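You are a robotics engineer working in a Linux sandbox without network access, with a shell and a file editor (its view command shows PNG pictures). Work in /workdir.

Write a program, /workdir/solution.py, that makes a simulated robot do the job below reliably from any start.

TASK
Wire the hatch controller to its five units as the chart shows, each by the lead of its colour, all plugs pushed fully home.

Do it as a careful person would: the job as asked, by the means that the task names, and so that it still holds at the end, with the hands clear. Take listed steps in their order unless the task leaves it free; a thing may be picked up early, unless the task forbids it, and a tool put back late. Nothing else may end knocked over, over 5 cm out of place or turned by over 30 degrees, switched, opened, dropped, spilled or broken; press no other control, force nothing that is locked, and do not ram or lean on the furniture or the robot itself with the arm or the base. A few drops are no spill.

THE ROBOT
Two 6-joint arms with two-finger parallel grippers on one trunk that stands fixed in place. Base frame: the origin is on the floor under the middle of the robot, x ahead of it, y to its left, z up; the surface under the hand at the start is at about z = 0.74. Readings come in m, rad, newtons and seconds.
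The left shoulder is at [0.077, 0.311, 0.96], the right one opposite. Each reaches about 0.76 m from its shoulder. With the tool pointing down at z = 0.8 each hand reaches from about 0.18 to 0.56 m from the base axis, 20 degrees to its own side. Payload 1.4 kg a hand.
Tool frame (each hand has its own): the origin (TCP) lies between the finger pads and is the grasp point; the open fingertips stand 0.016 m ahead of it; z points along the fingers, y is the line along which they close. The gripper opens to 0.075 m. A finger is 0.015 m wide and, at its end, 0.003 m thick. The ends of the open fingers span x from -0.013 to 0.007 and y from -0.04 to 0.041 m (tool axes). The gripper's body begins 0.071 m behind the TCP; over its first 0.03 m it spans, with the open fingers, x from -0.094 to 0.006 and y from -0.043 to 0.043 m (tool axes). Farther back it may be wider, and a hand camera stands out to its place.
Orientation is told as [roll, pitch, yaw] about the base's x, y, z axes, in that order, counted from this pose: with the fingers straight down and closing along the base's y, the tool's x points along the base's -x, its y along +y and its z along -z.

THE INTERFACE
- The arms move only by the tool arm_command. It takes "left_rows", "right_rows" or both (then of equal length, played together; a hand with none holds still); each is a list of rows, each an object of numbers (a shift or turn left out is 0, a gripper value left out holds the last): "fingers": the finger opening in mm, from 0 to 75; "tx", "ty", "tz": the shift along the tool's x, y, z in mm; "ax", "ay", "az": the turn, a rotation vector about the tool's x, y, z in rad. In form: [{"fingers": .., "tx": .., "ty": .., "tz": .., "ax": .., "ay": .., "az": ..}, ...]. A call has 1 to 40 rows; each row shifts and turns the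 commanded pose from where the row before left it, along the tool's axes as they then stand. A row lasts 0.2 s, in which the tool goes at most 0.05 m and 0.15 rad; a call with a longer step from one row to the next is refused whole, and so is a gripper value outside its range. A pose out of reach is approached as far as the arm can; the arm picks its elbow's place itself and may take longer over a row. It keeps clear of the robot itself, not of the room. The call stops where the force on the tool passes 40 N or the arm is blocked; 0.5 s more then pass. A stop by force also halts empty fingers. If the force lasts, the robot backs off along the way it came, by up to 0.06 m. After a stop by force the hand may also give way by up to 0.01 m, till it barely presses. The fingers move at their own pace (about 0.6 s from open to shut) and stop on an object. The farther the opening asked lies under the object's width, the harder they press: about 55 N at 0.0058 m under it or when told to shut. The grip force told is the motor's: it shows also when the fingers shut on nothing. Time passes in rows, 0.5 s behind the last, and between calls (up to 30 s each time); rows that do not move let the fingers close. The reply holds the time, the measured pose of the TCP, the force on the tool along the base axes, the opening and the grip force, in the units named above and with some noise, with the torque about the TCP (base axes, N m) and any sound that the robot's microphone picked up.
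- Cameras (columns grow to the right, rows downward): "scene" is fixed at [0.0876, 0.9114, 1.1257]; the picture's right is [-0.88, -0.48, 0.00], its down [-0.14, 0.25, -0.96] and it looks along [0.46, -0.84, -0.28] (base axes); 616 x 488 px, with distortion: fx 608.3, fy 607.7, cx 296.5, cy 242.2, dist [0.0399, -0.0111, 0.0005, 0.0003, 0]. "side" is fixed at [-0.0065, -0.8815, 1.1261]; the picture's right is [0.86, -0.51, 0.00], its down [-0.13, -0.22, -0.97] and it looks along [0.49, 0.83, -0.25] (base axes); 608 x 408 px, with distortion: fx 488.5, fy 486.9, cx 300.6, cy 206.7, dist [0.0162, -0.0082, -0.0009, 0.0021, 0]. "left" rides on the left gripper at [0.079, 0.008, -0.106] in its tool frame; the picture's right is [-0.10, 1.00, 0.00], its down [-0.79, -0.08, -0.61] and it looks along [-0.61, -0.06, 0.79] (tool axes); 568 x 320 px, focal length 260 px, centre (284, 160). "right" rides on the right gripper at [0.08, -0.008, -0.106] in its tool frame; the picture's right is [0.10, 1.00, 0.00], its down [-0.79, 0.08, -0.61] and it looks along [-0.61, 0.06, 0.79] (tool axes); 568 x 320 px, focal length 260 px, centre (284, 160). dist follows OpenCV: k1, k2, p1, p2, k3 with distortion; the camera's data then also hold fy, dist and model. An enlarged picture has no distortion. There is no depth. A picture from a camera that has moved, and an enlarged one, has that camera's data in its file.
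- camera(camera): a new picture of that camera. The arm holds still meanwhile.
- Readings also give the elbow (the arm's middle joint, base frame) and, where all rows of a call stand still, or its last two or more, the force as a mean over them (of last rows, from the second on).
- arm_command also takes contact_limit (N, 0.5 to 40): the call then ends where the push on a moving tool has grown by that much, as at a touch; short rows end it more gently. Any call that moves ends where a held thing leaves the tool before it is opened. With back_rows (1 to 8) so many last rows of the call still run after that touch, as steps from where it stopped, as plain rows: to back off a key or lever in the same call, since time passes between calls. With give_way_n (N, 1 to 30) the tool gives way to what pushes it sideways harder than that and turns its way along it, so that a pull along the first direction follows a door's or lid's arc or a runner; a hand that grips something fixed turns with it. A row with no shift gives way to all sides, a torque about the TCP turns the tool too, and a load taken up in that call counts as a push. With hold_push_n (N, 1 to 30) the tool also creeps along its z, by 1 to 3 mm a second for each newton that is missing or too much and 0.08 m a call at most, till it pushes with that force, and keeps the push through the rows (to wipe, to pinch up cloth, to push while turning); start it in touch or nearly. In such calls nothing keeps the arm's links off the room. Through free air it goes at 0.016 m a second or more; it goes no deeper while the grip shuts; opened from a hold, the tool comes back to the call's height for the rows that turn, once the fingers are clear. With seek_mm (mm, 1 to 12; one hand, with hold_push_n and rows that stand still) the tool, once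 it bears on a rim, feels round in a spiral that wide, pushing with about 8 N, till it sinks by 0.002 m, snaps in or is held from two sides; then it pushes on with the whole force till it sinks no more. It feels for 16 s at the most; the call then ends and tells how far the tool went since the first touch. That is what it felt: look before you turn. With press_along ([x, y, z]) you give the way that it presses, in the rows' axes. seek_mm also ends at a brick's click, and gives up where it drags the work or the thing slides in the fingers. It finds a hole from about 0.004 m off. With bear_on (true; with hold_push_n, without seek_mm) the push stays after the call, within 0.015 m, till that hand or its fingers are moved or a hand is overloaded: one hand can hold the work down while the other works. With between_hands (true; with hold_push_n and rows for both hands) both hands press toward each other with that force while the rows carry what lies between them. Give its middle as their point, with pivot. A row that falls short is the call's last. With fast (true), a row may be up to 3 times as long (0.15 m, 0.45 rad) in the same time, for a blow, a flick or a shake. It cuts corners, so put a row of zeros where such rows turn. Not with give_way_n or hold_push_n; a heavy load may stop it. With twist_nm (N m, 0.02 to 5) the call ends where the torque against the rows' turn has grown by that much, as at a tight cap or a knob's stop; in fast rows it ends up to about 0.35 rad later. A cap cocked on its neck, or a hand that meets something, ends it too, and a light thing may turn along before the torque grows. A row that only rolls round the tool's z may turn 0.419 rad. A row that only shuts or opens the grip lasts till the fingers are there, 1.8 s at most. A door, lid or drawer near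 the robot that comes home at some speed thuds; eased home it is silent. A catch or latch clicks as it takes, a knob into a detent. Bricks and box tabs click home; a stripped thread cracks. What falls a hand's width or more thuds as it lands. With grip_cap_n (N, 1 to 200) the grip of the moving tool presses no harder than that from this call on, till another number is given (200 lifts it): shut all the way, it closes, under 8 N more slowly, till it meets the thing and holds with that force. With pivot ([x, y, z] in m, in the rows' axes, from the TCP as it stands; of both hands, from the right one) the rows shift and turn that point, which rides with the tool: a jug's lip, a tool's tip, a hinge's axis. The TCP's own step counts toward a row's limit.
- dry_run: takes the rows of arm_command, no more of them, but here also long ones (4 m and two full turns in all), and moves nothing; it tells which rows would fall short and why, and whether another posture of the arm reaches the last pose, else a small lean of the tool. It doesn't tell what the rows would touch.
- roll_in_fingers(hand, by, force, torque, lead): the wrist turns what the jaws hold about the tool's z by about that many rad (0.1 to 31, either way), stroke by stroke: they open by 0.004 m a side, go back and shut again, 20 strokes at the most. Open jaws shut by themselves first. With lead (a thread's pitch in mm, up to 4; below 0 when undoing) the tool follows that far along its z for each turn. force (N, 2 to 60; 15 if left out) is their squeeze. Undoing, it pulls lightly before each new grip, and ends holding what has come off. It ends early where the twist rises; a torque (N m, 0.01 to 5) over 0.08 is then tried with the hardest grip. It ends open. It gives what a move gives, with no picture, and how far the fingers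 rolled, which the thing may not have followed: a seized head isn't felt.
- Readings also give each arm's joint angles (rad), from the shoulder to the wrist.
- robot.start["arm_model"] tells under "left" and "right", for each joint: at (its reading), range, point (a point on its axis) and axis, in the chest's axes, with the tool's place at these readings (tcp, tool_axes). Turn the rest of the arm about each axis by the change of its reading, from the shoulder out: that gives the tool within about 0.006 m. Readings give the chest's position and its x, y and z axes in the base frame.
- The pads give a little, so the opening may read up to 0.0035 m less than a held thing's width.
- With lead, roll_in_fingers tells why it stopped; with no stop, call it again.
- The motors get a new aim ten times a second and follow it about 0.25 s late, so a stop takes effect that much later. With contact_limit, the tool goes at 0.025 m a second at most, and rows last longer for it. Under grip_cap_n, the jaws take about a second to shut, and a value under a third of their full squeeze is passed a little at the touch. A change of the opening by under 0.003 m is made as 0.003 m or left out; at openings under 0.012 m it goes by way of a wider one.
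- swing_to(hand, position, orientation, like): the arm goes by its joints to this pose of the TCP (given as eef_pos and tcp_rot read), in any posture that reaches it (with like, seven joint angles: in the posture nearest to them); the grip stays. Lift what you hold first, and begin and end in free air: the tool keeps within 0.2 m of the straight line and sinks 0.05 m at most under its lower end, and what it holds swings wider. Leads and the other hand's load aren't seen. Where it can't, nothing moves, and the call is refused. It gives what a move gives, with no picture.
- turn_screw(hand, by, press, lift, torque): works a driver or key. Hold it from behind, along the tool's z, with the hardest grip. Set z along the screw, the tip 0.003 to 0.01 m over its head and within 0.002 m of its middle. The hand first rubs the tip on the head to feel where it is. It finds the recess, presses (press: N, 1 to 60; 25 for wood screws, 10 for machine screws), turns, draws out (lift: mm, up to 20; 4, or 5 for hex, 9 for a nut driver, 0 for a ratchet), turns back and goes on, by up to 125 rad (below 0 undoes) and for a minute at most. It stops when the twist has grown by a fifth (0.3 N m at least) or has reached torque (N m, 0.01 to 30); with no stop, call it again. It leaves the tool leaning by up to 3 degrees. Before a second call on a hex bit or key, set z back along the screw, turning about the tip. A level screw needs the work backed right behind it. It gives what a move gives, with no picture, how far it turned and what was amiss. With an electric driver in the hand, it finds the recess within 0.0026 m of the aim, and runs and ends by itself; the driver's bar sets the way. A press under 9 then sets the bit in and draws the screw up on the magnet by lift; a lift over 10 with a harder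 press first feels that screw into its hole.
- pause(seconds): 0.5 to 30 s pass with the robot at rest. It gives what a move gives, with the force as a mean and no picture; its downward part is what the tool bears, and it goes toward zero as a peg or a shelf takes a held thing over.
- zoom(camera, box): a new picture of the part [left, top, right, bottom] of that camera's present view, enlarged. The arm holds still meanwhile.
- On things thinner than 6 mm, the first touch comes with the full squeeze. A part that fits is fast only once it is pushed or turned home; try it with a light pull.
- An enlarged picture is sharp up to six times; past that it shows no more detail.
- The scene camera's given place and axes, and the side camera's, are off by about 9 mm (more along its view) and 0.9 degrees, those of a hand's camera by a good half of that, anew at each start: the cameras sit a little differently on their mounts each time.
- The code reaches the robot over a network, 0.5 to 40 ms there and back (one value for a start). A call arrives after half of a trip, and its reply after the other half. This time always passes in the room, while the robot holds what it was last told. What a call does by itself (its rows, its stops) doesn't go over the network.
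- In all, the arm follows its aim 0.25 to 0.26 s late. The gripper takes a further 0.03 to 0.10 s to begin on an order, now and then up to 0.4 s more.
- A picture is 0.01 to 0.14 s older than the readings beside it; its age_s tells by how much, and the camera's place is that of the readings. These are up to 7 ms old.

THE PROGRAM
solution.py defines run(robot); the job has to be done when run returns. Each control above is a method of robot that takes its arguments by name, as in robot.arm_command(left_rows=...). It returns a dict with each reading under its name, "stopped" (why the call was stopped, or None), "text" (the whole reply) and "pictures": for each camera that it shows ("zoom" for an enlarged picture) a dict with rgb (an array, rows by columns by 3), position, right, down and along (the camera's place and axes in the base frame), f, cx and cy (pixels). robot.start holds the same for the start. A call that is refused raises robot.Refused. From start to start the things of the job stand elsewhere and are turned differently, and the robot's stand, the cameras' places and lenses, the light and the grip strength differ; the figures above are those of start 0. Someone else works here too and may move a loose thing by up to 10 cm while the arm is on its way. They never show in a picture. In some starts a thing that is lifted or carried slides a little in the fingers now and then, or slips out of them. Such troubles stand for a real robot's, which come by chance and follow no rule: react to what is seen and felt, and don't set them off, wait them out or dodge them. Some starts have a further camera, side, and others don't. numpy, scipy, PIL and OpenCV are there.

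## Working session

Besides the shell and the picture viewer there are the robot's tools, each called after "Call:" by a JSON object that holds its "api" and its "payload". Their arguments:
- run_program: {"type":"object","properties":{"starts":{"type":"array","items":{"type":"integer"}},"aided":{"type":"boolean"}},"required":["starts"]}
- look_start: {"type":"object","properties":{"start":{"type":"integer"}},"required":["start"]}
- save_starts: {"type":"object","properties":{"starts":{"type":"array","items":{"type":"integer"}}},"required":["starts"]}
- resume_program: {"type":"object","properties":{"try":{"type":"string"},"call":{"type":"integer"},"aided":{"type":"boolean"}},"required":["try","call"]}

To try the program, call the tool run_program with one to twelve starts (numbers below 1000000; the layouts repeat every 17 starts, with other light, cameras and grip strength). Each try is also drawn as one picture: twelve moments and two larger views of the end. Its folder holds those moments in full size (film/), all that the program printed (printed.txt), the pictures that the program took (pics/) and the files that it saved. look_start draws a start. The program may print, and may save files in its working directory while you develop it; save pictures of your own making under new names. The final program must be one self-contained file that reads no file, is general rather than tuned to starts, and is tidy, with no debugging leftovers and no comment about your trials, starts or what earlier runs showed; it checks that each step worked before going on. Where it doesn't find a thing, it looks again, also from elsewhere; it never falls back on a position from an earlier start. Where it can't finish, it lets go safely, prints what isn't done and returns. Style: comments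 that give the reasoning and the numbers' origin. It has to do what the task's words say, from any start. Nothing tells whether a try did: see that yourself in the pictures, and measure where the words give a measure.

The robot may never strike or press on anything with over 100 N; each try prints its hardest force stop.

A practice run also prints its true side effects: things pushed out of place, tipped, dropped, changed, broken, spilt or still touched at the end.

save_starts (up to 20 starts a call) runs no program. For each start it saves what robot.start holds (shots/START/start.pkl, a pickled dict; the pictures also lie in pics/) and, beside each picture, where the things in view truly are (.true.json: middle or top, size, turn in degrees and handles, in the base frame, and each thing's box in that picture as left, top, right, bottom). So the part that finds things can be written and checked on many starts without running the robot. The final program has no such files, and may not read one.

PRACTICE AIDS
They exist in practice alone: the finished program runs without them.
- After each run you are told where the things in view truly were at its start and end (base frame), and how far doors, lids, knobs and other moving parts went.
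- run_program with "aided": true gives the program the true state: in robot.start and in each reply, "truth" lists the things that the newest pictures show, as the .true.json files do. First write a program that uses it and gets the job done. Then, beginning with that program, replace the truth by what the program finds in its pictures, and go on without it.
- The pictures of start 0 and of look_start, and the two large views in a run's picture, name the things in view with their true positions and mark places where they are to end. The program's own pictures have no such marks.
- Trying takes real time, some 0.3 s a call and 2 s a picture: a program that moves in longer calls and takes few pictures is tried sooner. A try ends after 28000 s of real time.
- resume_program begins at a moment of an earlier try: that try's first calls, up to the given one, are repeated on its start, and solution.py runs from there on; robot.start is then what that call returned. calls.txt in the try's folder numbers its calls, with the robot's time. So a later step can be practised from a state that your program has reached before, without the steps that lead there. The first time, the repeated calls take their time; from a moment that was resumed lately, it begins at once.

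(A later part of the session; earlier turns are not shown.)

```bash
cd /workdir; wc -l parts/*; cat parts/80_job*
```

```text
   17 parts/00_head.py
  190 parts/10_geometry.py
  144 parts/20_panel.py
  180 parts/30_calibration.py
   59 parts/35_fingers.py
  261 parts/40_plugs.py
   87 parts/45_table.py
  277 parts/50_arm.py
  180 parts/60_grip.py
  123 parts/70_plugging.py
  332 parts/80_job.py
 1850 total


# ---------------------------------------------------------------- the job

# The wiring chart: each lead's colour and the two sockets that it joins.
WIRING = {"white": ("LAMP", "port 3"), "green": ("SENSOR", "port 2"), "red": ("MOTOR", "port 1"),
          "yellow": ("port 5", "SCREEN"), "blue": ("port 4", "READER")}
# The task leaves the order free. In this one no finished lead comes to lie over the plugs that wait
# in front of the row, and those are gone before yellow and red are brought across from its ends.
ORDER = ("port 4", "LAMP", "port 3", "SENSOR", "port 2", "READER", "SCREEN", "port 5", "MOTOR", "port 1")
LANE = 0.17   # the farthest before the fronts that a plug is laid: still well on the table
# Where the hand cameras look from: x, y outward, z of the TCP, yaw outward and tilt in degrees.
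# Parked, the shut fingers hide only the chart.
PARK = (0.22, 0.44, 1.0, -26, 10)
LOOKOUTS = [(0.45, 0.42, 0.95, -12, 5), (0.28, 0.10, 0.96, -10, 0), (0.46, 0.49, 0.92, -55, 5),
            (0.26, 0.14, 0.90, -30, -15), (0.30, 0.50, 0.96, 30, 0), (0.28, 0.30, 0.96, 0, 0)]
PLAIN_GROUND = [(0.30, 0.42, 0.85, 20, 0), (0.27, 0.36, 0.85, 0, 0), (0.33, 0.48, 0.85, 40, 0),
                (0.28, 0.45, 0.82, -30, 0), (0.30, 0.25, 0.82, 60, 0)]
INSPECTIONS = [(0.40, 0.15, 0.93, 0, 22), (0.40, 0.28, 0.90, 0, 30), (0.40, 0.04, 0.90, 0, 30)]
PANEL_VIEWS = [(0.33, 0.13, 0.92, -8, 35), (0.36, -0.05, 0.86, 0, 30), (0.35, 0.20, 0.86, 15, 45),
               (0.36, 0.24, 0.85, -25, 20), (0.36, 0.33, 0.83, -5, 35)]


def station(arm, x, y, z, yaw, tilt):
    """A pose to look from; tilted further if this arm's wrist doesn't bend enough for it."""
    tools = [tool_pose((x, arm.outward * y, z), arm.outward * yaw * DEG, (tilt + more) * DEG) for more in (0, 4, 8, 12)]
    return max(tools, key=lambda tool: min(arm.slack(tool), 0.1))


def lead_of(name):
    """A socket's plug, the socket at its lead's other end, and 1 if it is the right one of the two, else -1."""
    colour, ends = next(item for item in WIRING.items() if name in item[1])
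    other = ends[1 - ends.index(name)]
    return PLUGS[colour], other, np.sign(SOCKETS[name][0] - SOCKETS[other][0])


class Job:
    def __init__(self, robot):
        self.cal = Calibration(robot.start)
        self.table = Table(self.cal)
        adrift = set()
        self.arms = [Arm(robot, self.table, side, adrift) for side in SIDES]
        self.load = None   # the arm that has taken a plug, the plug, and its pose in the tool's frame
        self.mishaps = 0   # tries in a row at which no plug was taken up
        self.tip = 56 * DEG   # the roll with which a plug that lay on its side is let go

    def survey(self):
        """Calibrate each arm by looks at its own fingertips and, from several sides, at the panel."""
        for arm in self.arms:
            arm.move(station(arm, *PARK))
        for arm in self.arms:
            for place in PLAIN_GROUND:
                arm.move(station(arm, *place), fingers=60 * MM)
                if arm.measure_fingertips():
                    break
            found = False
            for place in PANEL_VIEWS:
                arm.move(station(arm, *place), fingers=20 * MM)
                look = arm.look()
                ahead = (self.cal.panel[0, 3], arm.tool[1, 3], self.cal.panel[2, 3])
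                row = arm.frame.pixels(carry(inverse(arm.camera), ahead))[1]
                for share in (0.25, 0.75):
                    arm.crop(look, np.array([share * arm.frame.size[0], row]), 2)
                found = found or self.cal.add_first(look) > 0
                if found:
                    self.cal.add(look)
                    trace("survey", arm.side, arm.learn(look))
            arm.move(station(arm, *PARK), fingers=0)
            if not found:
                raise Hindered(f"the {arm.side} camera doesn't find the controller")
        for arm in self.arms:
            self.overlook(arm, blocks=self.table.blocks()[:len(BOXES)])
        self.table.find_chart()
        trace("panel", self.cal.values[24:27] / MM, self.cal.values[27] / DEG, "chart", self.table.chart, self.cal.fingertips.keys())

    def overlook(self, arm, blocks=None):
        """All that a hand camera sees, in four enlarged pictures that overlap by a plug's length."""
        look = arm.look()
        shots = [arm.crop(look, arm.frame.size * corner, 1.8) for corner in product((0, 1), repeat=2)]
        arm.learn(look)
        views = [self.table.view(look, shot, blocks) for shot in shots]
        self.table.views += views
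        return look, views

    def scan(self, arm, plug, found):
        """Add the loose plugs of a lead that an arm sees to those found so far, as (pose, share that agrees)."""
        look, views = self.overlook(arm)
        tried = list(self.table.phantoms)
        for spot in (spot for view in views for spot in thick_spots(view, plug)):
            known = tried + [carry(place, plug.middle) for place, share in found if share > 0.75]
            depth, right = self.table.across(spot)
            on_chart = depth < -CHART_FOOT * MM and abs(right - self.table.chart * MM) < CHART_WIDTH * MM / 2
            if (norm((spot - arm.chain.points[0])[:2]) < 0.72 and spot[1] * arm.outward > -0.12
                    and depth < 0.29 and not on_chart and all(norm(spot - other) > 15 * MM for other in known)):
                tried.append(spot)
                place, share = recognise(self.table.view(look, arm.enlarge(look, spot, 6)), plug, spot, FLAT)
                if place is not None:
                    same = [fit for fit in found if norm(carry(place - fit[0], plug.middle)) < 11 * MM]
                    found[:] = [fit for fit in found if all(fit is not other for other in same)]
                    found.append(max(same + [(place, share)], key=lambda fit: fit[1]))
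        return sum(view.leads[plug.colour].sum() for view in views)

    def find(self, plug, count):
        """The poses of a lead's loose plugs. Looks from other places too while some are missing."""
        table = self.table
        found = [] if table.sighting is None else [(table.sighting, 1.0)]
        table.views, table.sighting = [], None
        seen = {arm: self.scan(arm, plug, found) for arm in self.arms}
        for pair in zip(LOOKOUTS[::2], LOOKOUTS[1::2]):
            for arm in sorted(self.arms, key=seen.get, reverse=True):
                for lookout in pair:
                    if len(found) < count:
                        trace("LOOKOUT", arm.side, lookout)
                        arm.travel(station(arm, *lookout))
                        self.scan(arm, plug, found)
                self.park(arm)
        if not found:
            table.phantoms = []
            raise Hindered(f"no loose {plug.colour} plug is to be seen")
        trace("FOUND", plug.colour, *[where(self, place) + "%.2f" % share for place, share in found], truth(self, plug))
        return [unrolled(place) for place, _ in sorted(found, key=lambda fit: -fit[1])[:count]]

    def park(self, arm):
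        if distance(arm.tool, station(arm, *PARK)) > 0.03:
            lift(arm)
            arm.travel(station(arm, *PARK))
            arm.set_fingers(0)

    def pluggers(self, name):
        """The arms that can push a plug into a socket, the nearer first. The elbow must stay bent."""
        tool = self.cal.socket(name) @ holding(lead_of(name)[0], PLUGGING_HOLDS[0])
        unused = {arm: arm.chain.postures(tool)[1] for arm in self.arms}
        arms = sorted(self.arms, key=unused.get, reverse=True)
        return [arm for arm in arms if arm is arms[0] or unused[arm] > 36 * MM]

    def places_to_lay(self, plug, mate):
        """Poses on the table in front of the row and beside it, and what cables near them cost."""
        cell = 3 * MM
        depth, right = np.meshgrid(np.arange(-0.12, LANE + 0.05, cell), np.arange(-0.52, 0.52, cell))
        ground = self.table.spot(depth, right, 2.5 * MM)
        others = [colour for colour in PLUGS if colour != plug.colour]
        taken = np.any([self.table.cables(ground + height * MM * UP, others) for height in (0, 8, 16)], axis=0)
        for name in self.table.home:   # from a socket, a cable runs straight and high for 0.1 m
            taken |= (np.abs(right - SOCKETS[name][0] * MM) < cell) & (depth < 0.1)
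        if mate is not None:
            taken |= norm(ground - carry(mate, plug.middle)) < 25 * MM
        room = cv2.distanceTransform((~taken).astype(np.uint8), cv2.DIST_L2, 0) * cell
        ground, room, depth = (a[::5, ::5] for a in (ground, room, depth))
        fit = (depth < LANE + 5 * MM) & (np.abs(ground[..., 1]) < 0.48) & (self.table.clearance(ground) > 50 * MM)
        turns = np.array([level_pose((0, 0, 0), yaw) @ pose(-plug.middle) for yaw in np.arange(0, 360, 10) * DEG])
        places = np.tile(turns, (fit.sum(), 1, 1, 1))
        places[..., :3, 3] += ground[fit][:, None] + (plug.height / 2 - 2.5 * MM) * UP
        crowding = 4 * np.maximum(35 * MM - room[fit], 0)
        return places.reshape(-1, 4, 4), np.repeat(crowding, len(turns))

    def staging_cost(self, name, mate, goals):
        """How ill places suit a plug that is then to be taken to its socket, counted as a distance (m)."""
        plug, other, _ = lead_of(name)
        middles = (goals @ np.r_[plug.middle, 1])[:, :3]
        depth, right = self.table.across(middles)
        apart = np.zeros(len(goals)) if mate is None else right - self.table.across(mate[:3, 3])[1]
        too_short = False
        if self.behind(mate):   # only a tow to about the middle brings that one round the row's end
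            way = np.sign(self.table.across(mate[:3, 3])[1])
            apart, too_short = np.full(len(goals), -way), way * right > 0.03
        # A lead is a springy U. It turns a plug that is let go to within 30 degrees of pointing away
        # from its mate by about 160 degrees for each metre that lies between them.
        sprung = -160 * DEG * np.clip(apart, -0.36, 0.36)
        laid = wrap(tool_yaw(goals) - sprung)
        swing = Rotation.from_rotvec((np.clip(laid, -30 * DEG, 30 * DEG) / 2 - laid)[:, None] * UP).as_matrix()
        rests = goals.copy()
        rests[:, :3, :3] = swing @ goals[:, :3, :3]
        rests[:, :3, 3] = middles - rests[:, :3, :3] @ plug.middle
        slack = np.max([arm.slack(rests @ holding(plug, PLUGGING_HOLDS[0])) for arm in self.pluggers(name)], axis=0)
        # Laid over 60 degrees from there, it twists the cable, which may throw either plug on its side.
        cost = (0.15 * np.clip(0.5 - slack, 0, 0.8) + 0.025 * np.abs(laid) + 0.4 * np.maximum(np.abs(laid) - 60 * DEG, 0)
                + 0.3 * np.abs(depth - 0.11) + 0.1 * np.abs(right - SOCKETS[name][0] * MM))
        return cost + too_short + (other in self.table.home) * 3 * np.maximum(np.hypot(depth, apart) - 0.34, 0)

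    def best_move(self, plug, place, goals, costs):
        """The cheapest of the goals to which a hand can take a plug: (cost, arm, holds, goal), or None."""
        best = None
        order = np.argsort(costs)
        goals, costs = goals[order], costs[order]
        for (rank, holds), arm in product(enumerate(MOVING_HOLDS), self.arms):
            cheaper = costs + rank * MM < (best[0] if best else np.inf)
            hold = choose_hold(arm, plug, place, holds) if cheaper.any() else None
            if hold:
                # A hand that went the long way round would put a whole twist into the cable.
                tools = goals @ holding(plug, hold)
                turned = np.abs(tool_yaw(tools) - tool_yaw(place @ holding(plug, hold)))
                open_to = np.flatnonzero(cheaper & (turned < 100 * DEG))
                first = first_possible(arm, tools[open_to], 30 * MM, 0.16)
                if first is not None:
                    best = costs[open_to[first]] + rank * MM, arm, holds, goals[open_to[first]]
        return best

    def pick_up(self, arm, plug, place, holds):
        self.mishaps += 1
        held = take(arm, plug, place, holds)
        self.load, self.mishaps = (arm, plug, held), 0
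        if held_on_its_side(arm, plug):
            raise Hindered(f"the {plug.colour} plug lies on its side and has to be tipped over")
        return held

    def behind(self, place):
        """Whether there is a plug that would catch on the row if it were dragged straight to the middle."""
        if place is None:
            return False
        depth, right = self.table.across(place[:3, 3])
        return depth < -5 * MM or depth < 0.08 and abs(right) > ROW_END

    def shift(self, plug, place, mate, move):
        cost, arm, holds, goal = move
        trace("SHIFT", plug.colour, arm.side, where(self, place), "->", where(self, goal), round(cost, 3), show(holds[0]))
        held = self.pick_up(arm, plug, place, holds)
        if self.behind(mate):
            tow(arm, held, mate, goal)
        lay_down(arm, plug, held, goal)

    def advance(self, name):
        """Look, and do the next thing toward having a socket's plug home."""
        plug, other, end = lead_of(name)
        socket_right = SOCKETS[name][0] * MM
        places = self.find(plug, 1 if other in self.table.home else 2)
        # The right plug goes to the right socket, so that the cable doesn't cross itself. A lead from
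        # behind the row makes a half turn on its way, which exchanges its sides.
        towed = len(places) > 1 and all(map(self.behind, places))
        places.sort(key=lambda place: end * self.table.across(place[:3, 3])[1], reverse=not towed)
        if len(places) > 1 and end * (socket_right - self.table.across(places[1][:3, 3])[1]) < 35 * MM and not towed:
            # The other plug has to wait, and would be buried under this one or the next leads: it goes to its own side.
            goals, costs = self.places_to_lay(plug, places[0])
            depth, right = self.table.across(goals[:, :3, 3])
            beyond = end * (socket_right - right)
            costs += np.hypot(depth - 0.07, beyond - 0.07) + 0.05 * np.abs(tool_yaw(goals)) + (beyond < 50 * MM)
            move = self.best_move(plug, places[1], goals, costs)
            if move and move[0] < 1 and self.mishaps < 2:
                return self.shift(plug, places[1], places[0], move)
        for place, mate in zip(places, places[::-1] if len(places) > 1 else [None]):
            if not self.behind(mate) and self.mishaps % 3 < 2:
                for arm in self.pluggers(name):
                    if choose_hold(arm, plug, place, PLUGGING_HOLDS):
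                        trace("PLUG", name, plug.colour, arm.side, where(self, place))
                        return plug_in(arm, plug, self.pick_up(arm, plug, place, PLUGGING_HOLDS), name)
            goals, costs = self.places_to_lay(plug, mate)
            costs += self.staging_cost(name, self.cal.socket(other) if other in self.table.home else mate, goals)
            move = self.best_move(plug, place, goals, costs)
            if move:
                return self.shift(plug, place, mate, move)
        raise Hindered(f"the {plug.colour} plug lies where no hand can take it")

    def put_back(self):
        """Lay a plug that a hand still holds on the nearest free ground, flat if it was on its side."""
        arm, plug, held = self.load
        arm.anchor()
        if not has_grip(arm, plug):
            return
        place = arm.tool @ held
        if abs(self.table.across(place[:3, 3])[0]) < 25 * MM and place[2, 3] > self.cal.table + 25 * MM:
            arm.move(pose(-25 * MM * place[:3, 0]) @ arm.tool, step=0.01, touching=True)   # out of a socket
        goals, costs = self.places_to_lay(plug, None)
        costs += norm((goals - place)[:, :3, 3]) + 0.1 * np.abs(wrap(tool_yaw(goals) - heading(place)))
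        if held_on_its_side(arm, plug):
            # It topples from 40 degrees on. Should the cable's twist throw it back, the other way is next.
            goals, self.tip = goals @ pose(axes=turn((self.tip, 0, 0))), -self.tip
        goals = goals[np.argsort(costs)]
        first = first_possible(arm, goals @ inverse(held), 30 * MM, SPARE)
        if first is None:
            raise Hindered(f"there is no place for the {plug.colour} plug")
        trace("PUTBACK", where(self, place), "->", where(self, goals[first]), round(goals[first][2, 1], 2))
        lay_down(arm, plug, held, goals[first])

    def clear_hands(self):
        if self.load:
            arm, plug, _ = self.load
            persist(self.put_back)
            if arm.opening < plug.width + LEEWAY:
                persist(arm.set_fingers, plug.width + 2 * LEEWAY)
            self.load = None
        for arm in self.arms:
            persist(self.park, arm)

    def inspect(self):
        """Strike from the plugs that are home those that no camera sees there."""
        doubtful = set(self.table.home)
        for place, arm in product(INSPECTIONS, self.arms):
            near = [name for name in ORDER if name in doubtful and self.pluggers(name)[0] is arm]
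            if near:
                arm.travel(station(arm, *place))
                look = arm.look_at_panel()
                arm.learn(look)
                for name in near:
                    short = seated_depth(arm, look, lead_of(name)[0], name)
                    if short is not None and short < HOME:
                        doubtful.remove(name)
                self.park(arm)
        self.table.home -= doubtful

    def wire(self):
        self.survey()
        for _ in range(3):
            for name in ORDER:
                self.mishaps, self.table.sighting, self.table.phantoms = 0, None, []
                for _ in range(7):
                    if name not in self.table.home:
                        checkpoint(self, name)
                        attempt(self.advance, name)
                        self.clear_hands()
            attempt(self.inspect)
            self.clear_hands()
            if len(self.table.home) == len(ORDER):
                break


def attempt(step, *arguments):
    try:
        step(*arguments)
        return True
    except Hindered as trouble:
        print(f"Trying anew: {trouble}.")
        return False


def persist(step, *arguments):
    return any(attempt(step, *arguments) for _ in range(3))


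def run(robot):
    job = Job(robot)
    attempt(job.wire)
    missing = [f"{lead_of(name)[0].colour} in {name}" for name in ORDER if name not in job.table.home]
    print("Not done: " + ", ".join(missing) + "." if missing else "Done: all ten plugs are seen to be home.")
```

```bash
cd /workdir; cat parts/60_grip*
```

```text
# ---------------------------------------------------------------- taking up and laying down a plug

PAD = np.array([1.0, 0, 12.5]) * MM   # where a fingertip that is down on the table meets a grip's side
# The fingers lean toward the nose by tilt, or toward the cable if backward, and meet the grip back
# from its face. They may come askew, to swing the camera clear of a box; the plug turns as they shut.
Hold = namedtuple("Hold", "backward tilt back skew")
# To plug in, the fingers must lean and keep back far enough to pass under the boxes' upper edges.
PLUGGING_HOLDS = [Hold(False, tilt * DEG, back * MM, 0) for back in (16, 19, 22, 14) for tilt in (35, 39, 31)]
MOVING_HOLDS = [[Hold(backward, tilt * DEG, back * MM, skew * DEG) for back in (14, 19, 9, 23, 5)]
                for skew in (0, 12, -12, 24, -24, 36, -36, 48, -48) for tilt in (10, 0, 20, 28, -12, 35, 41, -24)
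                for backward in (False, True)]
HOVER = 50 * MM     # over a plug, from where the hand camera sees it between the fingers
LEEWAY = 5 * MM     # between each open finger and the grip
CARRY = 60 * MM     # over the table: above the plugs that are home, yet no height to fall from
SPARE = 0.12        # rad that a plan keeps to the joints' limits, for what a closer look will change


def holding(plug, hold, shut=True):
    """The tool's pose in the plug's frame; the fingers end 0.5 mm over the plug's underside."""
    tool = tool_pose((0, 0, 0), np.pi * hold.backward + (0 if shut else hold.skew), hold.tilt)
    lowest = carry(tool, np.array([(6, 0, 17), (-1, 0, 17)]) * MM)[:, 2].min()
    return pose((-hold.back, 0, 0.5 * MM - plug.height / 2) - np.r_[carry(tool, PAD)[:2], lowest]) @ tool


def opening_for(plug, hold):
    return plug.width + 2 * LEEWAY + (plug.grip + 8 * MM) * abs(np.sin(hold.skew))


def cable_in_the_way(table, plug, place, back):
    """The share of the ground on which the fingers come down and shut that a cable covers, high or low."""
    beside = [[(x * MM - back, way * (plug.width / 2 + y * MM), z + 2.5 * MM)
               for x in range(-6, 7, 2) for y in (3, 5, 7, 9) for way in (-1, 1)]
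              for z in (-plug.height / 2, plug.height / 2)]
    return table.cables(carry(place, beside), PLUGS).mean(axis=1).max()


def first_possible(arm, tools, opening, spare):
    """The index of the first of the tool poses that the arm can come down to from straight above, or None."""
    for i in np.flatnonzero(np.minimum(arm.slack(tools), arm.slack(raised(tools, CARRY))) > spare):
        way = [raised(tools[i], height) for height in np.linspace(0, CARRY, 5)]
        if (all(arm.reach(tool, spare) is not None for tool in (way[0], way[-1]))
                and arm.clearance(way, opening) > 40 * MM * spare):
            return i
    return None


def choose_hold(arm, plug, place, holds, spare=SPARE):
    tools = place @ np.array([holding(plug, hold, False) for hold in holds])
    first = first_possible(arm, tools, opening_for(plug, holds[0]), spare)
    return None if first is None else holds[first]


def look_closely(arm, plug, expected):
    """Where a plug lies, by the camera of the hand over it. Its roll is left out: the fingers undo that."""
    table, look, spot = arm.table, arm.look_at_panel(), carry(expected, plug.middle)
    arm.learn(look)
    view = table.view(look, arm.enlarge(look, spot, 3))
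    place, share, count = fit_plug(plug, expected, view, LYING, (5, 3, 2, 1, 0.6))
    trace("close", plug.colour, round(share, 2), count, six(inverse(expected) @ place), view=view, plug=plug, place=place)
    if share < 0.85 or count < 50:
        spots = [spot] + [other for other in thick_spots(view, plug) if 8 * MM < norm(other - spot) < 35 * MM]
        fits = [(place, share)] * (share > 0.55 and count > 50) + [recognise(view, plug, other, LYING) for other in spots]
        place, _ = max(fits, key=lambda fit: fit[1])
    table.views.append(view)
    table.sighting = place
    if place is None:
        table.phantoms.append(spot)
        raise Hindered(f"the {plug.colour} plug isn't where it seemed to be")
    return unrolled(place)


def take(arm, plug, place, holds):
    """Shut the fingers on a plug's grip, where the least cable is; gives its pose in the tool's frame."""
    hold = choose_hold(arm, plug, place, holds) or holds[0]
    opening = opening_for(plug, hold)
    arm.travel(raised(place @ holding(plug, hold, False), HOVER), fingers=opening)
    for _ in range(3):
        first = look_closely(arm, plug, place)
        cable = {back: cable_in_the_way(arm.table, plug, first, back) for back in {hold.back for hold in holds}}
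        hold = choose_hold(arm, plug, first, sorted(holds, key=lambda h: round(cable[h.back], 1)), 0.08)
        if hold is None:
            break
        trace("hold", show(hold), {round(b / MM): round(float(c), 2) for b, c in sorted(cable.items())})
        relative = holding(plug, hold, False)
        arm.travel(raised(first @ relative, HOVER / 2), step=STEADY)
        place = look_closely(arm, plug, first)
        goal = place @ relative
        if norm((first - place)[:3, 3]) < LEEWAY:
            for _ in range(2):   # a joint that sticks leaves the hand some millimetres off
                arm.move(goal, step=SLOW, touching=True)
                trace("down", (inverse(place) @ arm.tool @ inverse(relative))[:3, 3] / MM)
                if np.all(np.abs((arm.tool - goal)[:3, 3] @ place[:3, :3]) < np.array([3, 2.5, 2]) * MM):
                    break
            arm.table.sighting = None
            arm.set_fingers(0)
            trace("width", (arm.opening - plug.width) / MM)
            if has_grip(arm, plug):
                held = inverse(holding(plug, hold))   # the fingers have centred the plug and turned it their way
                held[[0, 2], 3] += (inverse(arm.tool) @ goal)[[0, 2], 3]
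                return held
            arm.set_fingers(opening)
            holds = [other for other in holds if other.back != hold.back]
        arm.move(raised(arm.tool, HOVER - (arm.tool - goal)[2, 3]), step=STEADY)
    raise Hindered(f"the fingers get no clean hold of the {plug.colour} plug")


def has_grip(arm, plug):
    """The pads give by up to 3.5 mm; a cable alone reads 5 mm at most, one beside the grip 3 mm more than it."""
    return any(-3.5 * MM < arm.opening - size < 0.8 * MM for size in (plug.width, plug.height))


def held_on_its_side(arm, plug):
    """Whether the fingers, whose pads mostly give 1 mm, span a flat plug's height rather than its width."""
    return not plug.round and arm.opening + MM < (plug.width + plug.height) / 2


def lift(arm):
    if arm.tool[2, 3] < arm.cal.table + CARRY - 5 * MM:
        arm.move(raised(arm.tool, arm.cal.table + CARRY - arm.tool[2, 3]), step=STEADY)


def bring(arm, plug, held, goal):
    """Carry the held plug to over a goal."""
    lift(arm)
    arm.travel(raised(goal, arm.cal.table + CARRY - goal[2, 3]) @ inverse(held), step=0.028)
    if not has_grip(arm, plug):
        raise Hindered(f"the {plug.colour} plug has slipped out")


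def lay_down(arm, plug, held, goal):
    bring(arm, plug, held, goal)
    arm.learn(arm.look_at_panel())
    tool, opening = goal @ inverse(held), arm.opening + 2 * LEEWAY
    lowest = min(goal[2, 3] - plug.height / 2, carry(tool, hand_points(opening))[:, 2].min())
    tool = raised(tool, arm.cal.table + MM - lowest)
    arm.move(raised(tool, 10 * MM), tool, step=STEADY, touching=True)
    arm.set_fingers(opening)
    if abs(goal[2, 1]) > 0.5:   # a plug that is tipped out lies on the lower finger till that is drawn away
        arm.move(pose(30 * MM * goal[:3, 2]) @ tool)


# A cable droops from about 80 mm behind a held plug's face, and reaches 0.44 m from there to the
# other plug. Held 0.39 m high, it leaves that plug on the table, where it can't swing, and draws it
# along only 0.15 m behind, so that it cuts no corner and climbs over other cables.
DROOP, TOW_HEIGHT, TRAIL = 80 * MM, 0.39, 0.15
TOW_LANE = 0.19   # before the fronts; the table ends at 0.24 to 0.28


def aloft(arm, held, point, roll):
    """The tool pose that holds the cable as near to a point as it can, pitched as little as the wrist needs."""
    base = arm.chain.points[0]
    radius = norm((point - base)[:2])
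    for nudge, pitch in product(sorted(np.arange(-0.2, 0.21, 0.02), key=abs), np.arange(0, 91, 6) * DEG):
        target = position = point + (point - base) * (1, 1, 0) * nudge / radius
        for _ in range(4):
            tool = (level_pose(position, np.arctan2(*(position - base)[1::-1]))
                    @ pose(axes=turn((0, -pitch, 0))) @ tool_pose((0, 0, 0), roll, 0))
            position = position + target - carry(tool @ held, (-DROOP, 0, 0))
        if norm((tool[:3, 3] - base)[:2]) > 0.17 and arm.reach(tool, SPARE) is not None:
            return tool
    raise Hindered("the arm can't hold the lead high enough")


def tow(arm, held, mate, goal):
    """Draw the held plug's mate round the end of the row and along its front, to a lead's length from the goal."""
    table = arm.table
    (depth, _), (right, goal_right) = table.across([mate[:3, 3], goal[:3, 3]])
    way, beside = np.sign(right), ROW_END + 60 * MM
    first_roll, last_roll = arm.roll(arm.tool), arm.roll(goal @ inverse(held))
    corners = [(*table.across(arm.tool[:3, 3]), TOW_HEIGHT - 0.05, first_roll)]
    if abs(right) < beside:
        corners.append((depth + 0.04, way * (beside + TRAIL), TOW_HEIGHT, first_roll))
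    lane = np.linspace(way * (beside + 0.06), goal_right + way * 0.25, 4)
    corners += [(TOW_LANE, along, TOW_HEIGHT, np.clip(last_roll, -1.3, 1.3)) for along in lane]
    # It comes down over the lane, so that the slack falls away from the row.
    corners.append((TOW_LANE, goal_right + way * 0.06, 0.14, last_roll))
    lift(arm)
    arm.travel(*[aloft(arm, held, table.spot(*corner), roll) for *corner, roll in corners], step=0.028)
```

```bash
cd /workdir; cat parts/50_arm* parts/70_plug*
```

```text
# ---------------------------------------------------------------- moving an arm

# A joint rests this far (rad) short of its aim, held by friction; measured by slow reversals.
FRICTION = np.array([4.5, 12, 11, 9, 7, 7]) * 1e-3
# The joints that gravity doesn't load have backlash: the link trails the motor's reading by this.
BACKLASH = np.array([0.14, 0, 0, 0, 0.06, 0]) * DEG
STIFFNESS = np.array([80.0, 80, 80, 10, 10, 10])   # of the joints' control, N m per rad
# Longest step of a row (m). FAST leaves room under the limit of 0.05 for taking up the friction.
LONGEST, FAST, STEADY, SLOW = 0.046, 0.036, 0.02, 0.005
TURN_LEVER = 0.33   # m of step that count as 1 rad of turn: the ratio of a row's two limits
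MOST_ROWS = 40
# The robot refuses to bring a hand into its stand, a block out to these x, |y| and z, or this near
# to its own upper arm. Both were mapped with dry runs, and hold about 10 mm to spare.
STAND, ELBOW_ROOM = np.array([0.175, 0.46, 0.86]), 60 * MM
OPEN_HAND = hand_points(75 * MM)


def tool_pose(position, yaw, tilt):
    """The tool with its fingers swung by tilt from straight down toward the heading yaw."""
    return pose(position, turn(yaw * UP) @ turn((0, -tilt, 0)) @ FINGERS_DOWN)


def tool_yaw(tool):
    return np.arctan2(-tool[..., 0, 1], tool[..., 1, 1])


def distance(start, goal):
    step = inverse(start) @ goal
    return max(norm(step[:3, 3]), TURN_LEVER * norm(turn_vector(step[:3, :3])))


def progress(rows):
    """The share of a move that is done after each row; it starts and ends softly."""
    pace = np.ones(max(int(rows + 2.6), 3))
    pace[[0, -2, -1]] = 0.6, 0.6, 0.2
    return np.cumsum(pace) / pace.sum()


class Arm:
    """One arm. Poses and angles are true ones; q holds the joints' readings and aim their last command."""

    def __init__(self, robot, table, side, adrift):
        self.robot, self.table, self.cal, self.side = robot, table, table.cal, side
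        self.chain = self.cal.chains[side]
        self.outward = np.sign(self.chain.points[0, 1])
        self.frame = Shot(robot.start["pictures"][side])
        self.adrift = adrift      # the sides whose command the robot has changed; shared by both arms
        self.lag = np.zeros(6)    # where the links stand in their backlash
        self.play = np.zeros(6)   # what the last look at the panel found beyond that
        self.sag = np.zeros(6)    # the middle of the friction band, learnt as the arm moves
        self.heard = ""
        self.read(robot.start)
        self.aim = self.q.copy()

    def read(self, reply):
        # The pose is told with more digits than the joint angles, so it refines them.
        axes = Rotation.from_euler("xyz", reply[self.side + "_tcp_rot"]).as_matrix() @ FINGERS_DOWN
        rounded = np.array(reply[self.side + "_joint angles"])[Chain.JOINTS]
        self.q = self.chain.solve(pose(reply[self.side + "_eef_pos"], axes), rounded)[0]
        self.opening = reply[self.side + "_gripper_width"]
        self.heard += str(reply.get("heard", ""))

    @property
    def angles(self):
        return self.q + self.lag + self.play + self.cal.joint_errors(self.side, self.q)

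    @property
    def tool(self):
        return self.chain.forward(self.angles)

    @property
    def camera(self):
        return self.tool @ self.cal.mount(self.side)

    @property
    def offsets(self):
        return self.cal.arm_values(self.side)[:6]

    def limits(self, spare):
        return self.chain.low + self.offsets + spare, self.chain.high + self.offsets - spare

    def slack(self, tools):
        """For many poses at once, what is left to the nearest joint limit (rad); 0.1 m of reach count as 1 rad."""
        angles, unused = self.chain.postures(tools)
        low, high = self.limits(0)
        camera = tools[..., :3, :3] @ CAMERA_CORNERS.T + tools[..., :3, 3:]
        # The robot minds its stand by its own readings, which may be 25 mm off; reach has the last word.
        off_stand = (np.abs(camera) - STAND[:, None]).max(axis=-2).min(axis=-1) + 25 * MM
        off_table = camera[..., 2, :].min(axis=-1) - self.cal.table + 8 * MM
        return np.minimum(np.minimum(angles - low, high - angles).min(axis=-1),
                          np.min([unused, off_stand, off_table], axis=0) / 0.1)

    def roll(self, tool):
        """How far the hand is rolled from the arm's plane, anticlockwise as seen from the wrist."""
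        return self.chain.postures(tool)[0][5] * self.outward

    def room_to_robot(self, angles):
        tool, pivots, _ = self.chain.links(angles - self.offsets)
        points = carry(tool, OPEN_HAND)
        limb = np.vstack([np.linspace(pivots[0] - 0.1 * UP, pivots[1], 6), np.linspace(pivots[1], pivots[2], 10)])
        return min((np.abs(points) - STAND).max(axis=1).min(), norm(points[:, None] - limb).min() - ELBOW_ROOM)

    def reach(self, tool, spare=0.06):
        """The angles for a tool pose, with spare rad to the end of every joint's range; or None."""
        if self.slack(tool) < spare:
            return None
        angles = self.chain.solve(tool, self.chain.postures(tool)[0])[0]
        return angles if self.room_to_robot(angles) > (spare - 0.1) * 0.1 else None

    def clearance(self, tools, opening):
        points = hand_points(opening)
        return self.table.clearance(np.array([carry(tool, points) for tool in tools])).min()

    def plan(self, goals, step):
        """Angles, row by row, through the goals: the TCP goes straight and the joints turn it evenly."""
        path = [self.angles]
        for goal in goals:
            first, last = path[-1], self.reach(goal)
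            if last is None:
                raise Hindered("a pose is out of reach")
            start = self.chain.forward(first)
            for share in progress(max(distance(start, goal), 0.2 * np.abs(last - first).max()) / step):
                angles = first + share * (last - first)
                tool = self.chain.forward(angles)
                tool[:3, 3] = start[:3, 3] + share * (goal - start)[:3, 3]
                path.append(self.chain.solve(tool, angles, self.limits(0.05))[0])

    def aims_along(self, path):
        """Aims that lead each joint by its friction, on the side to which it is going."""
        lead, band, aims = self.aim - self.sag - self.q - self.lag, FRICTION + BACKLASH, []
        for before, angles in zip(path, path[1:]):
            lead = np.clip(lead + 3 * (angles - before), np.minimum(lead, -band), np.maximum(lead, band))
            lead = np.where(np.abs(angles - before) > 0.005, np.clip(lead, -band, band), lead)
            aims.append(angles - self.cal.joint_errors(self.side, angles) - self.play + self.sag + lead)
        return aims

    def within_rows(self, aims):
        """The aims, with more put between those that lie farther apart than a row can go."""
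        spaced = []
        for before, after in zip([self.aim, *aims], aims):
            count = int(distance(self.chain.forward(before), self.chain.forward(after)) / LONGEST) + 1
            spaced += list(np.linspace(before, after, count + 1)[1:])
        return spaced

    def anchor(self):
        """After a stop the commanded pose is unknown; a swing to where the tool is makes it known again."""
        if self.side not in self.adrift:
            return
        self.adrift.remove(self.side)
        self.read(self.robot.pause(seconds=0.5))
        self.aim, tool = self.q.copy(), self.chain.forward(self.q)
        turned = Rotation.from_matrix(tool[:3, :3] @ FINGERS_DOWN).as_euler("xyz")
        try:
            self.read(self.robot.swing_to(hand=self.side, position=tool[:3, 3].tolist(), orientation=turned.tolist()))
        except self.robot.Refused:
            pass   # then the measured pose is the best guess of the command

    def send(self, aims, fingers=None):
        """Rows count from the last commanded pose, so any aims can be told as rows."""
        self.anchor()
        aims = self.within_rows(aims)
        for first in range(0, len(aims), MOST_ROWS):
            part = np.array([self.aim, *aims[first:first + MOST_ROWS]])
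            tools, rows = [self.chain.forward(aim) for aim in part], []
            for before, after in zip(tools, tools[1:]):
                step = inverse(before) @ after
                values = np.r_[step[:3, 3] / MM, turn_vector(step[:3, :3])].tolist()
                rows.append(dict(zip(("tx", "ty", "tz", "ax", "ay", "az"), values)))
            if fingers is not None:
                rows[0]["fingers"] = fingers / MM
            try:
                reply = self.robot.arm_command(**{self.side + "_rows": rows})
            except self.robot.Refused as refusal:
                raise Hindered(f"the robot refuses a move: {refusal}") from refusal
            motor, self.aim = self.q, part[-1]
            self.read(reply)
            # Replay the motors' way through friction and backlash, to know where the links now are.
            for aim in part - self.sag:
                moved = np.clip(motor, aim - FRICTION, aim + FRICTION)
                moved = np.where(np.abs(moved - self.q) > 2 * FRICTION, moved, motor)
                self.lag, motor = np.clip(self.lag - (moved - motor), -BACKLASH, BACKLASH), moved
            self.lag = np.clip(self.lag - (self.q - motor), -BACKLASH, BACKLASH)
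            if reply["stopped"] or "out of reach" in reply["text"]:
                self.adrift.update(SIDES)
                raise Hindered(reply["stopped"] or "the arm fell short")

    def follow(self, path, fingers=None, touching=False):
        self.send(self.aims_along(path), fingers)
        if not touching:
            last = path[-1] - path[-4]
            off = self.aim - self.q - np.sign(last) * FRICTION - self.sag
            self.sag += np.where(np.abs(last) > FRICTION, 0.4 * np.clip(off, -FRICTION, FRICTION), 0)

    def move(self, *goals, step=FAST, fingers=None, touching=False):
        self.anchor()
        self.follow(self.plan(goals, step), fingers, touching)

    def travel(self, *goals, step=FAST, fingers=None):
        """As move, but by way of the lowest height at which the hand clears the obstacles."""
        self.anchor()
        start, opening = self.tool, max(self.opening, fingers or 0)
        room = min(12 * MM, self.clearance([start, goals[-1]], opening) - 3 * MM)
        own_room = min(self.room_to_robot(self.angles), 0) - 5 * MM
        for height in self.cal.table + np.array([0, 0.09, 0.13, 0.18]):
            way = [raised(tool, max(height - tool[2, 3], 0)) for tool in (start, *goals)]
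            path = self.plan(way[int(start[2, 3] >= height):] + [goals[-1]] * int(goals[-1][2, 3] < height), step)
            if (self.clearance(map(self.chain.forward, path), opening) > room
                    and min(map(self.room_to_robot, path)) > own_room):
                return self.follow(path, fingers)
        raise Hindered("there is no free way")

    def set_fingers(self, opening):
        self.anchor()
        self.send([self.aim], opening)

    def strained(self, goal, point, force):
        """The aim at which the joints hold the tool at goal while it pushes with a force at a point."""
        angles = self.chain.solve(goal, self.angles)[0]
        _, pivots, axes = self.chain.links(angles)
        return angles - self.angles + self.q + self.sag + np.cross(axes, point - pivots) @ force / STIFFNESS

    def look(self, whole=True):
        look = Look(self.side, self.q + self.lag, self.opening)
        look.play = self.play.copy()
        if whole:
            look.shots.append(Shot(self.robot.camera(camera=self.side)["pictures"][self.side]))
        return look

    def crop(self, look, middle, times):
        """Add an enlarged picture round a pixel of the whole one to a look."""
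        size = self.frame.size / times
        corner = np.clip(middle - size / 2, 0, self.frame.size - size)
        reply = self.robot.zoom(camera=self.side, box=np.r_[corner, corner + size].tolist())
        look.shots.append(Shot(reply["pictures"]["zoom"]))
        return look.shots[-1]

    def enlarge(self, look, point, times):
        return self.crop(look, self.frame.pixels(carry(inverse(self.cal.camera(look)), point)), times)

    def look_at_panel(self):
        """A look with the nearest socket in view enlarged."""
        look = self.look()
        sockets = np.array([self.cal.socket(name)[:3, 3] for name in SOCKETS])
        sockets = sockets[self.frame.shows(self.frame.pixels(carry(inverse(self.camera), sockets)), 10)]
        if len(sockets):
            self.enlarge(look, sockets[norm(sockets - self.tool[:3, 3]).argmin()], 2.2)
        return look

    def learn(self, look):
        """Take a look of the unloaded arm into the calibration; tells how many marks held."""
        count = self.cal.add(look) or self.cal.add(look, 15.0)
        self.play, look.shots = look.play.copy(), []
        return count

    def measure_fingertips(self):
        """Tie the camera to the fingers. It needs a plain ground behind them; tells whether it held."""
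        mount, points, rays = self.cal.mount(self.side), [], []
        for opening in (60 * MM, 32 * MM):   # wide enough not to take one finger for the other
            self.set_fingers(opening)
            for way in (-1, 1):
                points.append(FINGERTIP * (1, way, 1) + (0, way * self.opening / 2, 0))
                shot = self.enlarge(self.look(False), carry(self.tool, points[-1] - (5 * MM, 0, 5 * MM)), 5)
                rays.append(find_fingertip(shot, mount, points[-1]))
                if rays[-1] is None:
                    return False
        # Four rays fix the camera's three shifts with room to spare, so a false tip shows as a misfit.
        found = np.array(points), np.array(rays), np.full(4, 0.2 * MM / norm(mount[:3, 3]))
        miss, by_point = ray_residuals(mount, *found, 1e3)
        jac = by_point.reshape(-1, 3)
        if np.abs(miss - jac @ np.linalg.lstsq(jac, miss, rcond=None)[0]).max() > 3:
            return False
        self.cal.fingertips[self.side] = found
        self.cal.fit((30, 5, 2))
        return True


# ---------------------------------------------------------------- plugging in

# Doubt of a held plug's pose: the fingers fix its side position, yaw and roll, but it can slide and pitch.
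HELD = (1.5 * MM, 0.5 * MM, 0.8 * MM, 0.6 * DEG, 3.5 * DEG, 1.2 * DEG)
# Doubt of the pose of a plug in a socket: only its depth is open.
SEATED = (5 * MM, 0.3 * MM, 0.2 * MM, 0.6 * DEG, 0.6 * DEG, 0.6 * DEG)
# Pushes (N): one that only seats the nose, one that drives it some way in if it has found the hole,
# and those that send it home. Push fits need up to 24 N; the arm stops at a reading of 40 N.
TOUCH, PROBE, HOME_PUSHES = 5, 13, (24, 28)
HOME = 1.5 * MM   # twice the error of a plug's depth as it is seen


def measure_held(arm, plug, held):
    """The plug's pose in the tool's frame, by sight. If it isn't found in place, it may have slid."""
    look = arm.look(False)
    shot = arm.enlarge(look, carry(arm.tool @ held, plug.middle), 4)
    view = View(shot, arm.camera, np.zeros(shot.grey.shape, np.uint8), arm.cal.table)
    place, share, count = fit_plug(plug, arm.tool @ held, view, HELD)
    trace("held", plug.colour, six(inverse(arm.tool @ held) @ place), round(share, 2), count, arm.opening / MM, view=view, plug=plug, place=place, tool=arm.tool, held=held, opening=arm.opening)
    return inverse(arm.tool) @ place


def nose_offset(arm, plug, held, name):
    """Where the tip of the held plug is in the socket's frame, by sight of the panel."""
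    look = arm.look_at_panel()
    if not arm.cal.place(look):
        raise Hindered(f"the surroundings of {name} are not to be seen")
    return carry(inverse(arm.cal.socket(name)) @ arm.cal.tool(look) @ held, (plug.nose, 0, 0))


def push(arm, name, force, advance):
    """Push along the socket's axis, following the plug by advance, and ease off.

    The joints are springs, so a force is commanded as the aims that it would take.
    """
    socket, start = arm.cal.socket(name), arm.tool
    rising = np.linspace(0, 1, 7)[1:]
    course = [(share, TOUCH + (force - TOUCH) * share) for share in rising] + [(1, force)] * 2
    course += [(1, force + (TOUCH - force) * share) for share in rising[1::2]]
    try:
        arm.send([arm.strained(pose(socket[:3, 0] * advance * share) @ start, socket[:3, 3], socket[:3, 0] * load)
                  for share, load in course])
    except Hindered:   # a hard push on a plug that is home can count as blocked; what follows checks on it
        arm.anchor()


def enter(arm, plug, held, name):
    """Bring the nose into the hole; gives the plug's pose in the hand and how deep the nose is."""
    def facing(gap):
        return arm.cal.socket(name) @ pose((-plug.nose - gap, *bias)) @ inverse(held)

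    bias = np.zeros(2)
    arm.move(facing(30 * MM), step=STEADY)
    # The holes take a nose from about 1.2 mm off. If it meets the front, neighbouring places are tried.
    for offset in np.array([(0, 0), (0, 0), (0, 1.5), (0, -1.5), (1.3, 0), (-1.3, 0), (0, 3), (0, -3)]) * MM:
        arm.learn(arm.look_at_panel())
        held = measure_held(arm, plug, held)
        if arm.clearance([facing(-plug.nose)], arm.opening) < 0:
            raise Hindered(f"the {plug.colour} plug has slid too far in the fingers")
        # A slow, steady approach keeps every joint sliding; small corrections would stick and jump.
        arm.move(facing(12 * MM), step=SLOW)
        arm.learn(arm.look_at_panel())
        arm.move(facing(3 * MM), step=SLOW)
        before = nose_offset(arm, plug, held, name)
        arm.move(facing(-5 * MM), step=SLOW, touching=True)
        socket = arm.cal.socket(name)
        arm.send([arm.strained(arm.tool, socket[:3, 3], socket[:3, 0] * TOUCH)])
        touched = nose_offset(arm, plug, held, name)
        push(arm, name, PROBE, 2 * MM)
        probed = nose_offset(arm, plug, held, name)
        trace("enter", name, bias / MM, before / MM, touched / MM, probed / MM, arm.heard)
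        if probed[0] > 4.5 * MM or probed[0] > max(touched[0] + 1.3 * MM, 1.5 * MM):
            return held, probed[0]
        bias += 0.7 * (offset - touched[1:])
        arm.move(pose(-10 * MM * socket[:3, 0]) @ arm.tool, facing(24 * MM), step=0.01)
    raise Hindered(f"the {plug.colour} plug doesn't go into {name}")


def seated_depth(arm, look, plug, name):
    """How far the plug in a socket stands out from home, or None if no plug is seen there."""
    socket = arm.cal.socket(name)
    middle = carry(socket, plug.middle)
    shot = arm.enlarge(look, middle, min(norm(arm.camera[:3, 3] - middle) / 0.04, 6))
    view = arm.table.view(look, shot, blocks=[])
    place, share, count = fit_plug(plug, socket, view, SEATED, (5, 3, 2, 1, 0.6))
    trace("seated", name, six(inverse(socket) @ place), round(share, 2), count, view=view, plug=plug, place=place)
    return -(inverse(socket) @ place)[0, 3] if share > 0.35 and count > 30 else None


def latched(arm):
    return arm.heard.rfind("snap") > arm.heard.rfind("pop")


def plug_in(arm, plug, held, name):
    """Push the held plug home, let go of it and see that it stays; if it stands out, take it and push again."""
    bring(arm, plug, held, arm.cal.socket(name) @ pose((-plug.nose - 30 * MM, 0, 0)))
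    arm.heard = ""
    held, depth = enter(arm, plug, held, name)
    for _ in range(2):
        for force in HOME_PUSHES:
            push(arm, name, force, max(plug.nose - depth, 0))
            if latched(arm):
                break
            depth = nose_offset(arm, plug, held, name)[0]
            trace("NOSNAP", force, (depth - plug.nose) / MM, arm.heard)
        arm.send([arm.q + arm.sag])
        if not latched(arm) and depth < plug.nose - HOME:
            raise Hindered(f"the {plug.colour} plug sticks in {name}")
        arm.set_fingers(plug.width + 2 * LEEWAY)
        arm.move(pose((-3 * MM, 0, HOVER)) @ arm.tool, step=STEADY)
        look = arm.look_at_panel()
        arm.learn(look)
        short = seated_depth(arm, look, plug, name)
        if short is None:
            break
        if short < HOME:
            return arm.table.home.add(name)
        arm.heard, depth = "", plug.nose - short
        arm.move(arm.cal.socket(name) @ pose((-short, 0, 0)) @ inverse(held), step=SLOW)
        arm.set_fingers(0)
    raise Hindered(f"the {plug.colour} plug isn't home in {name}")
```

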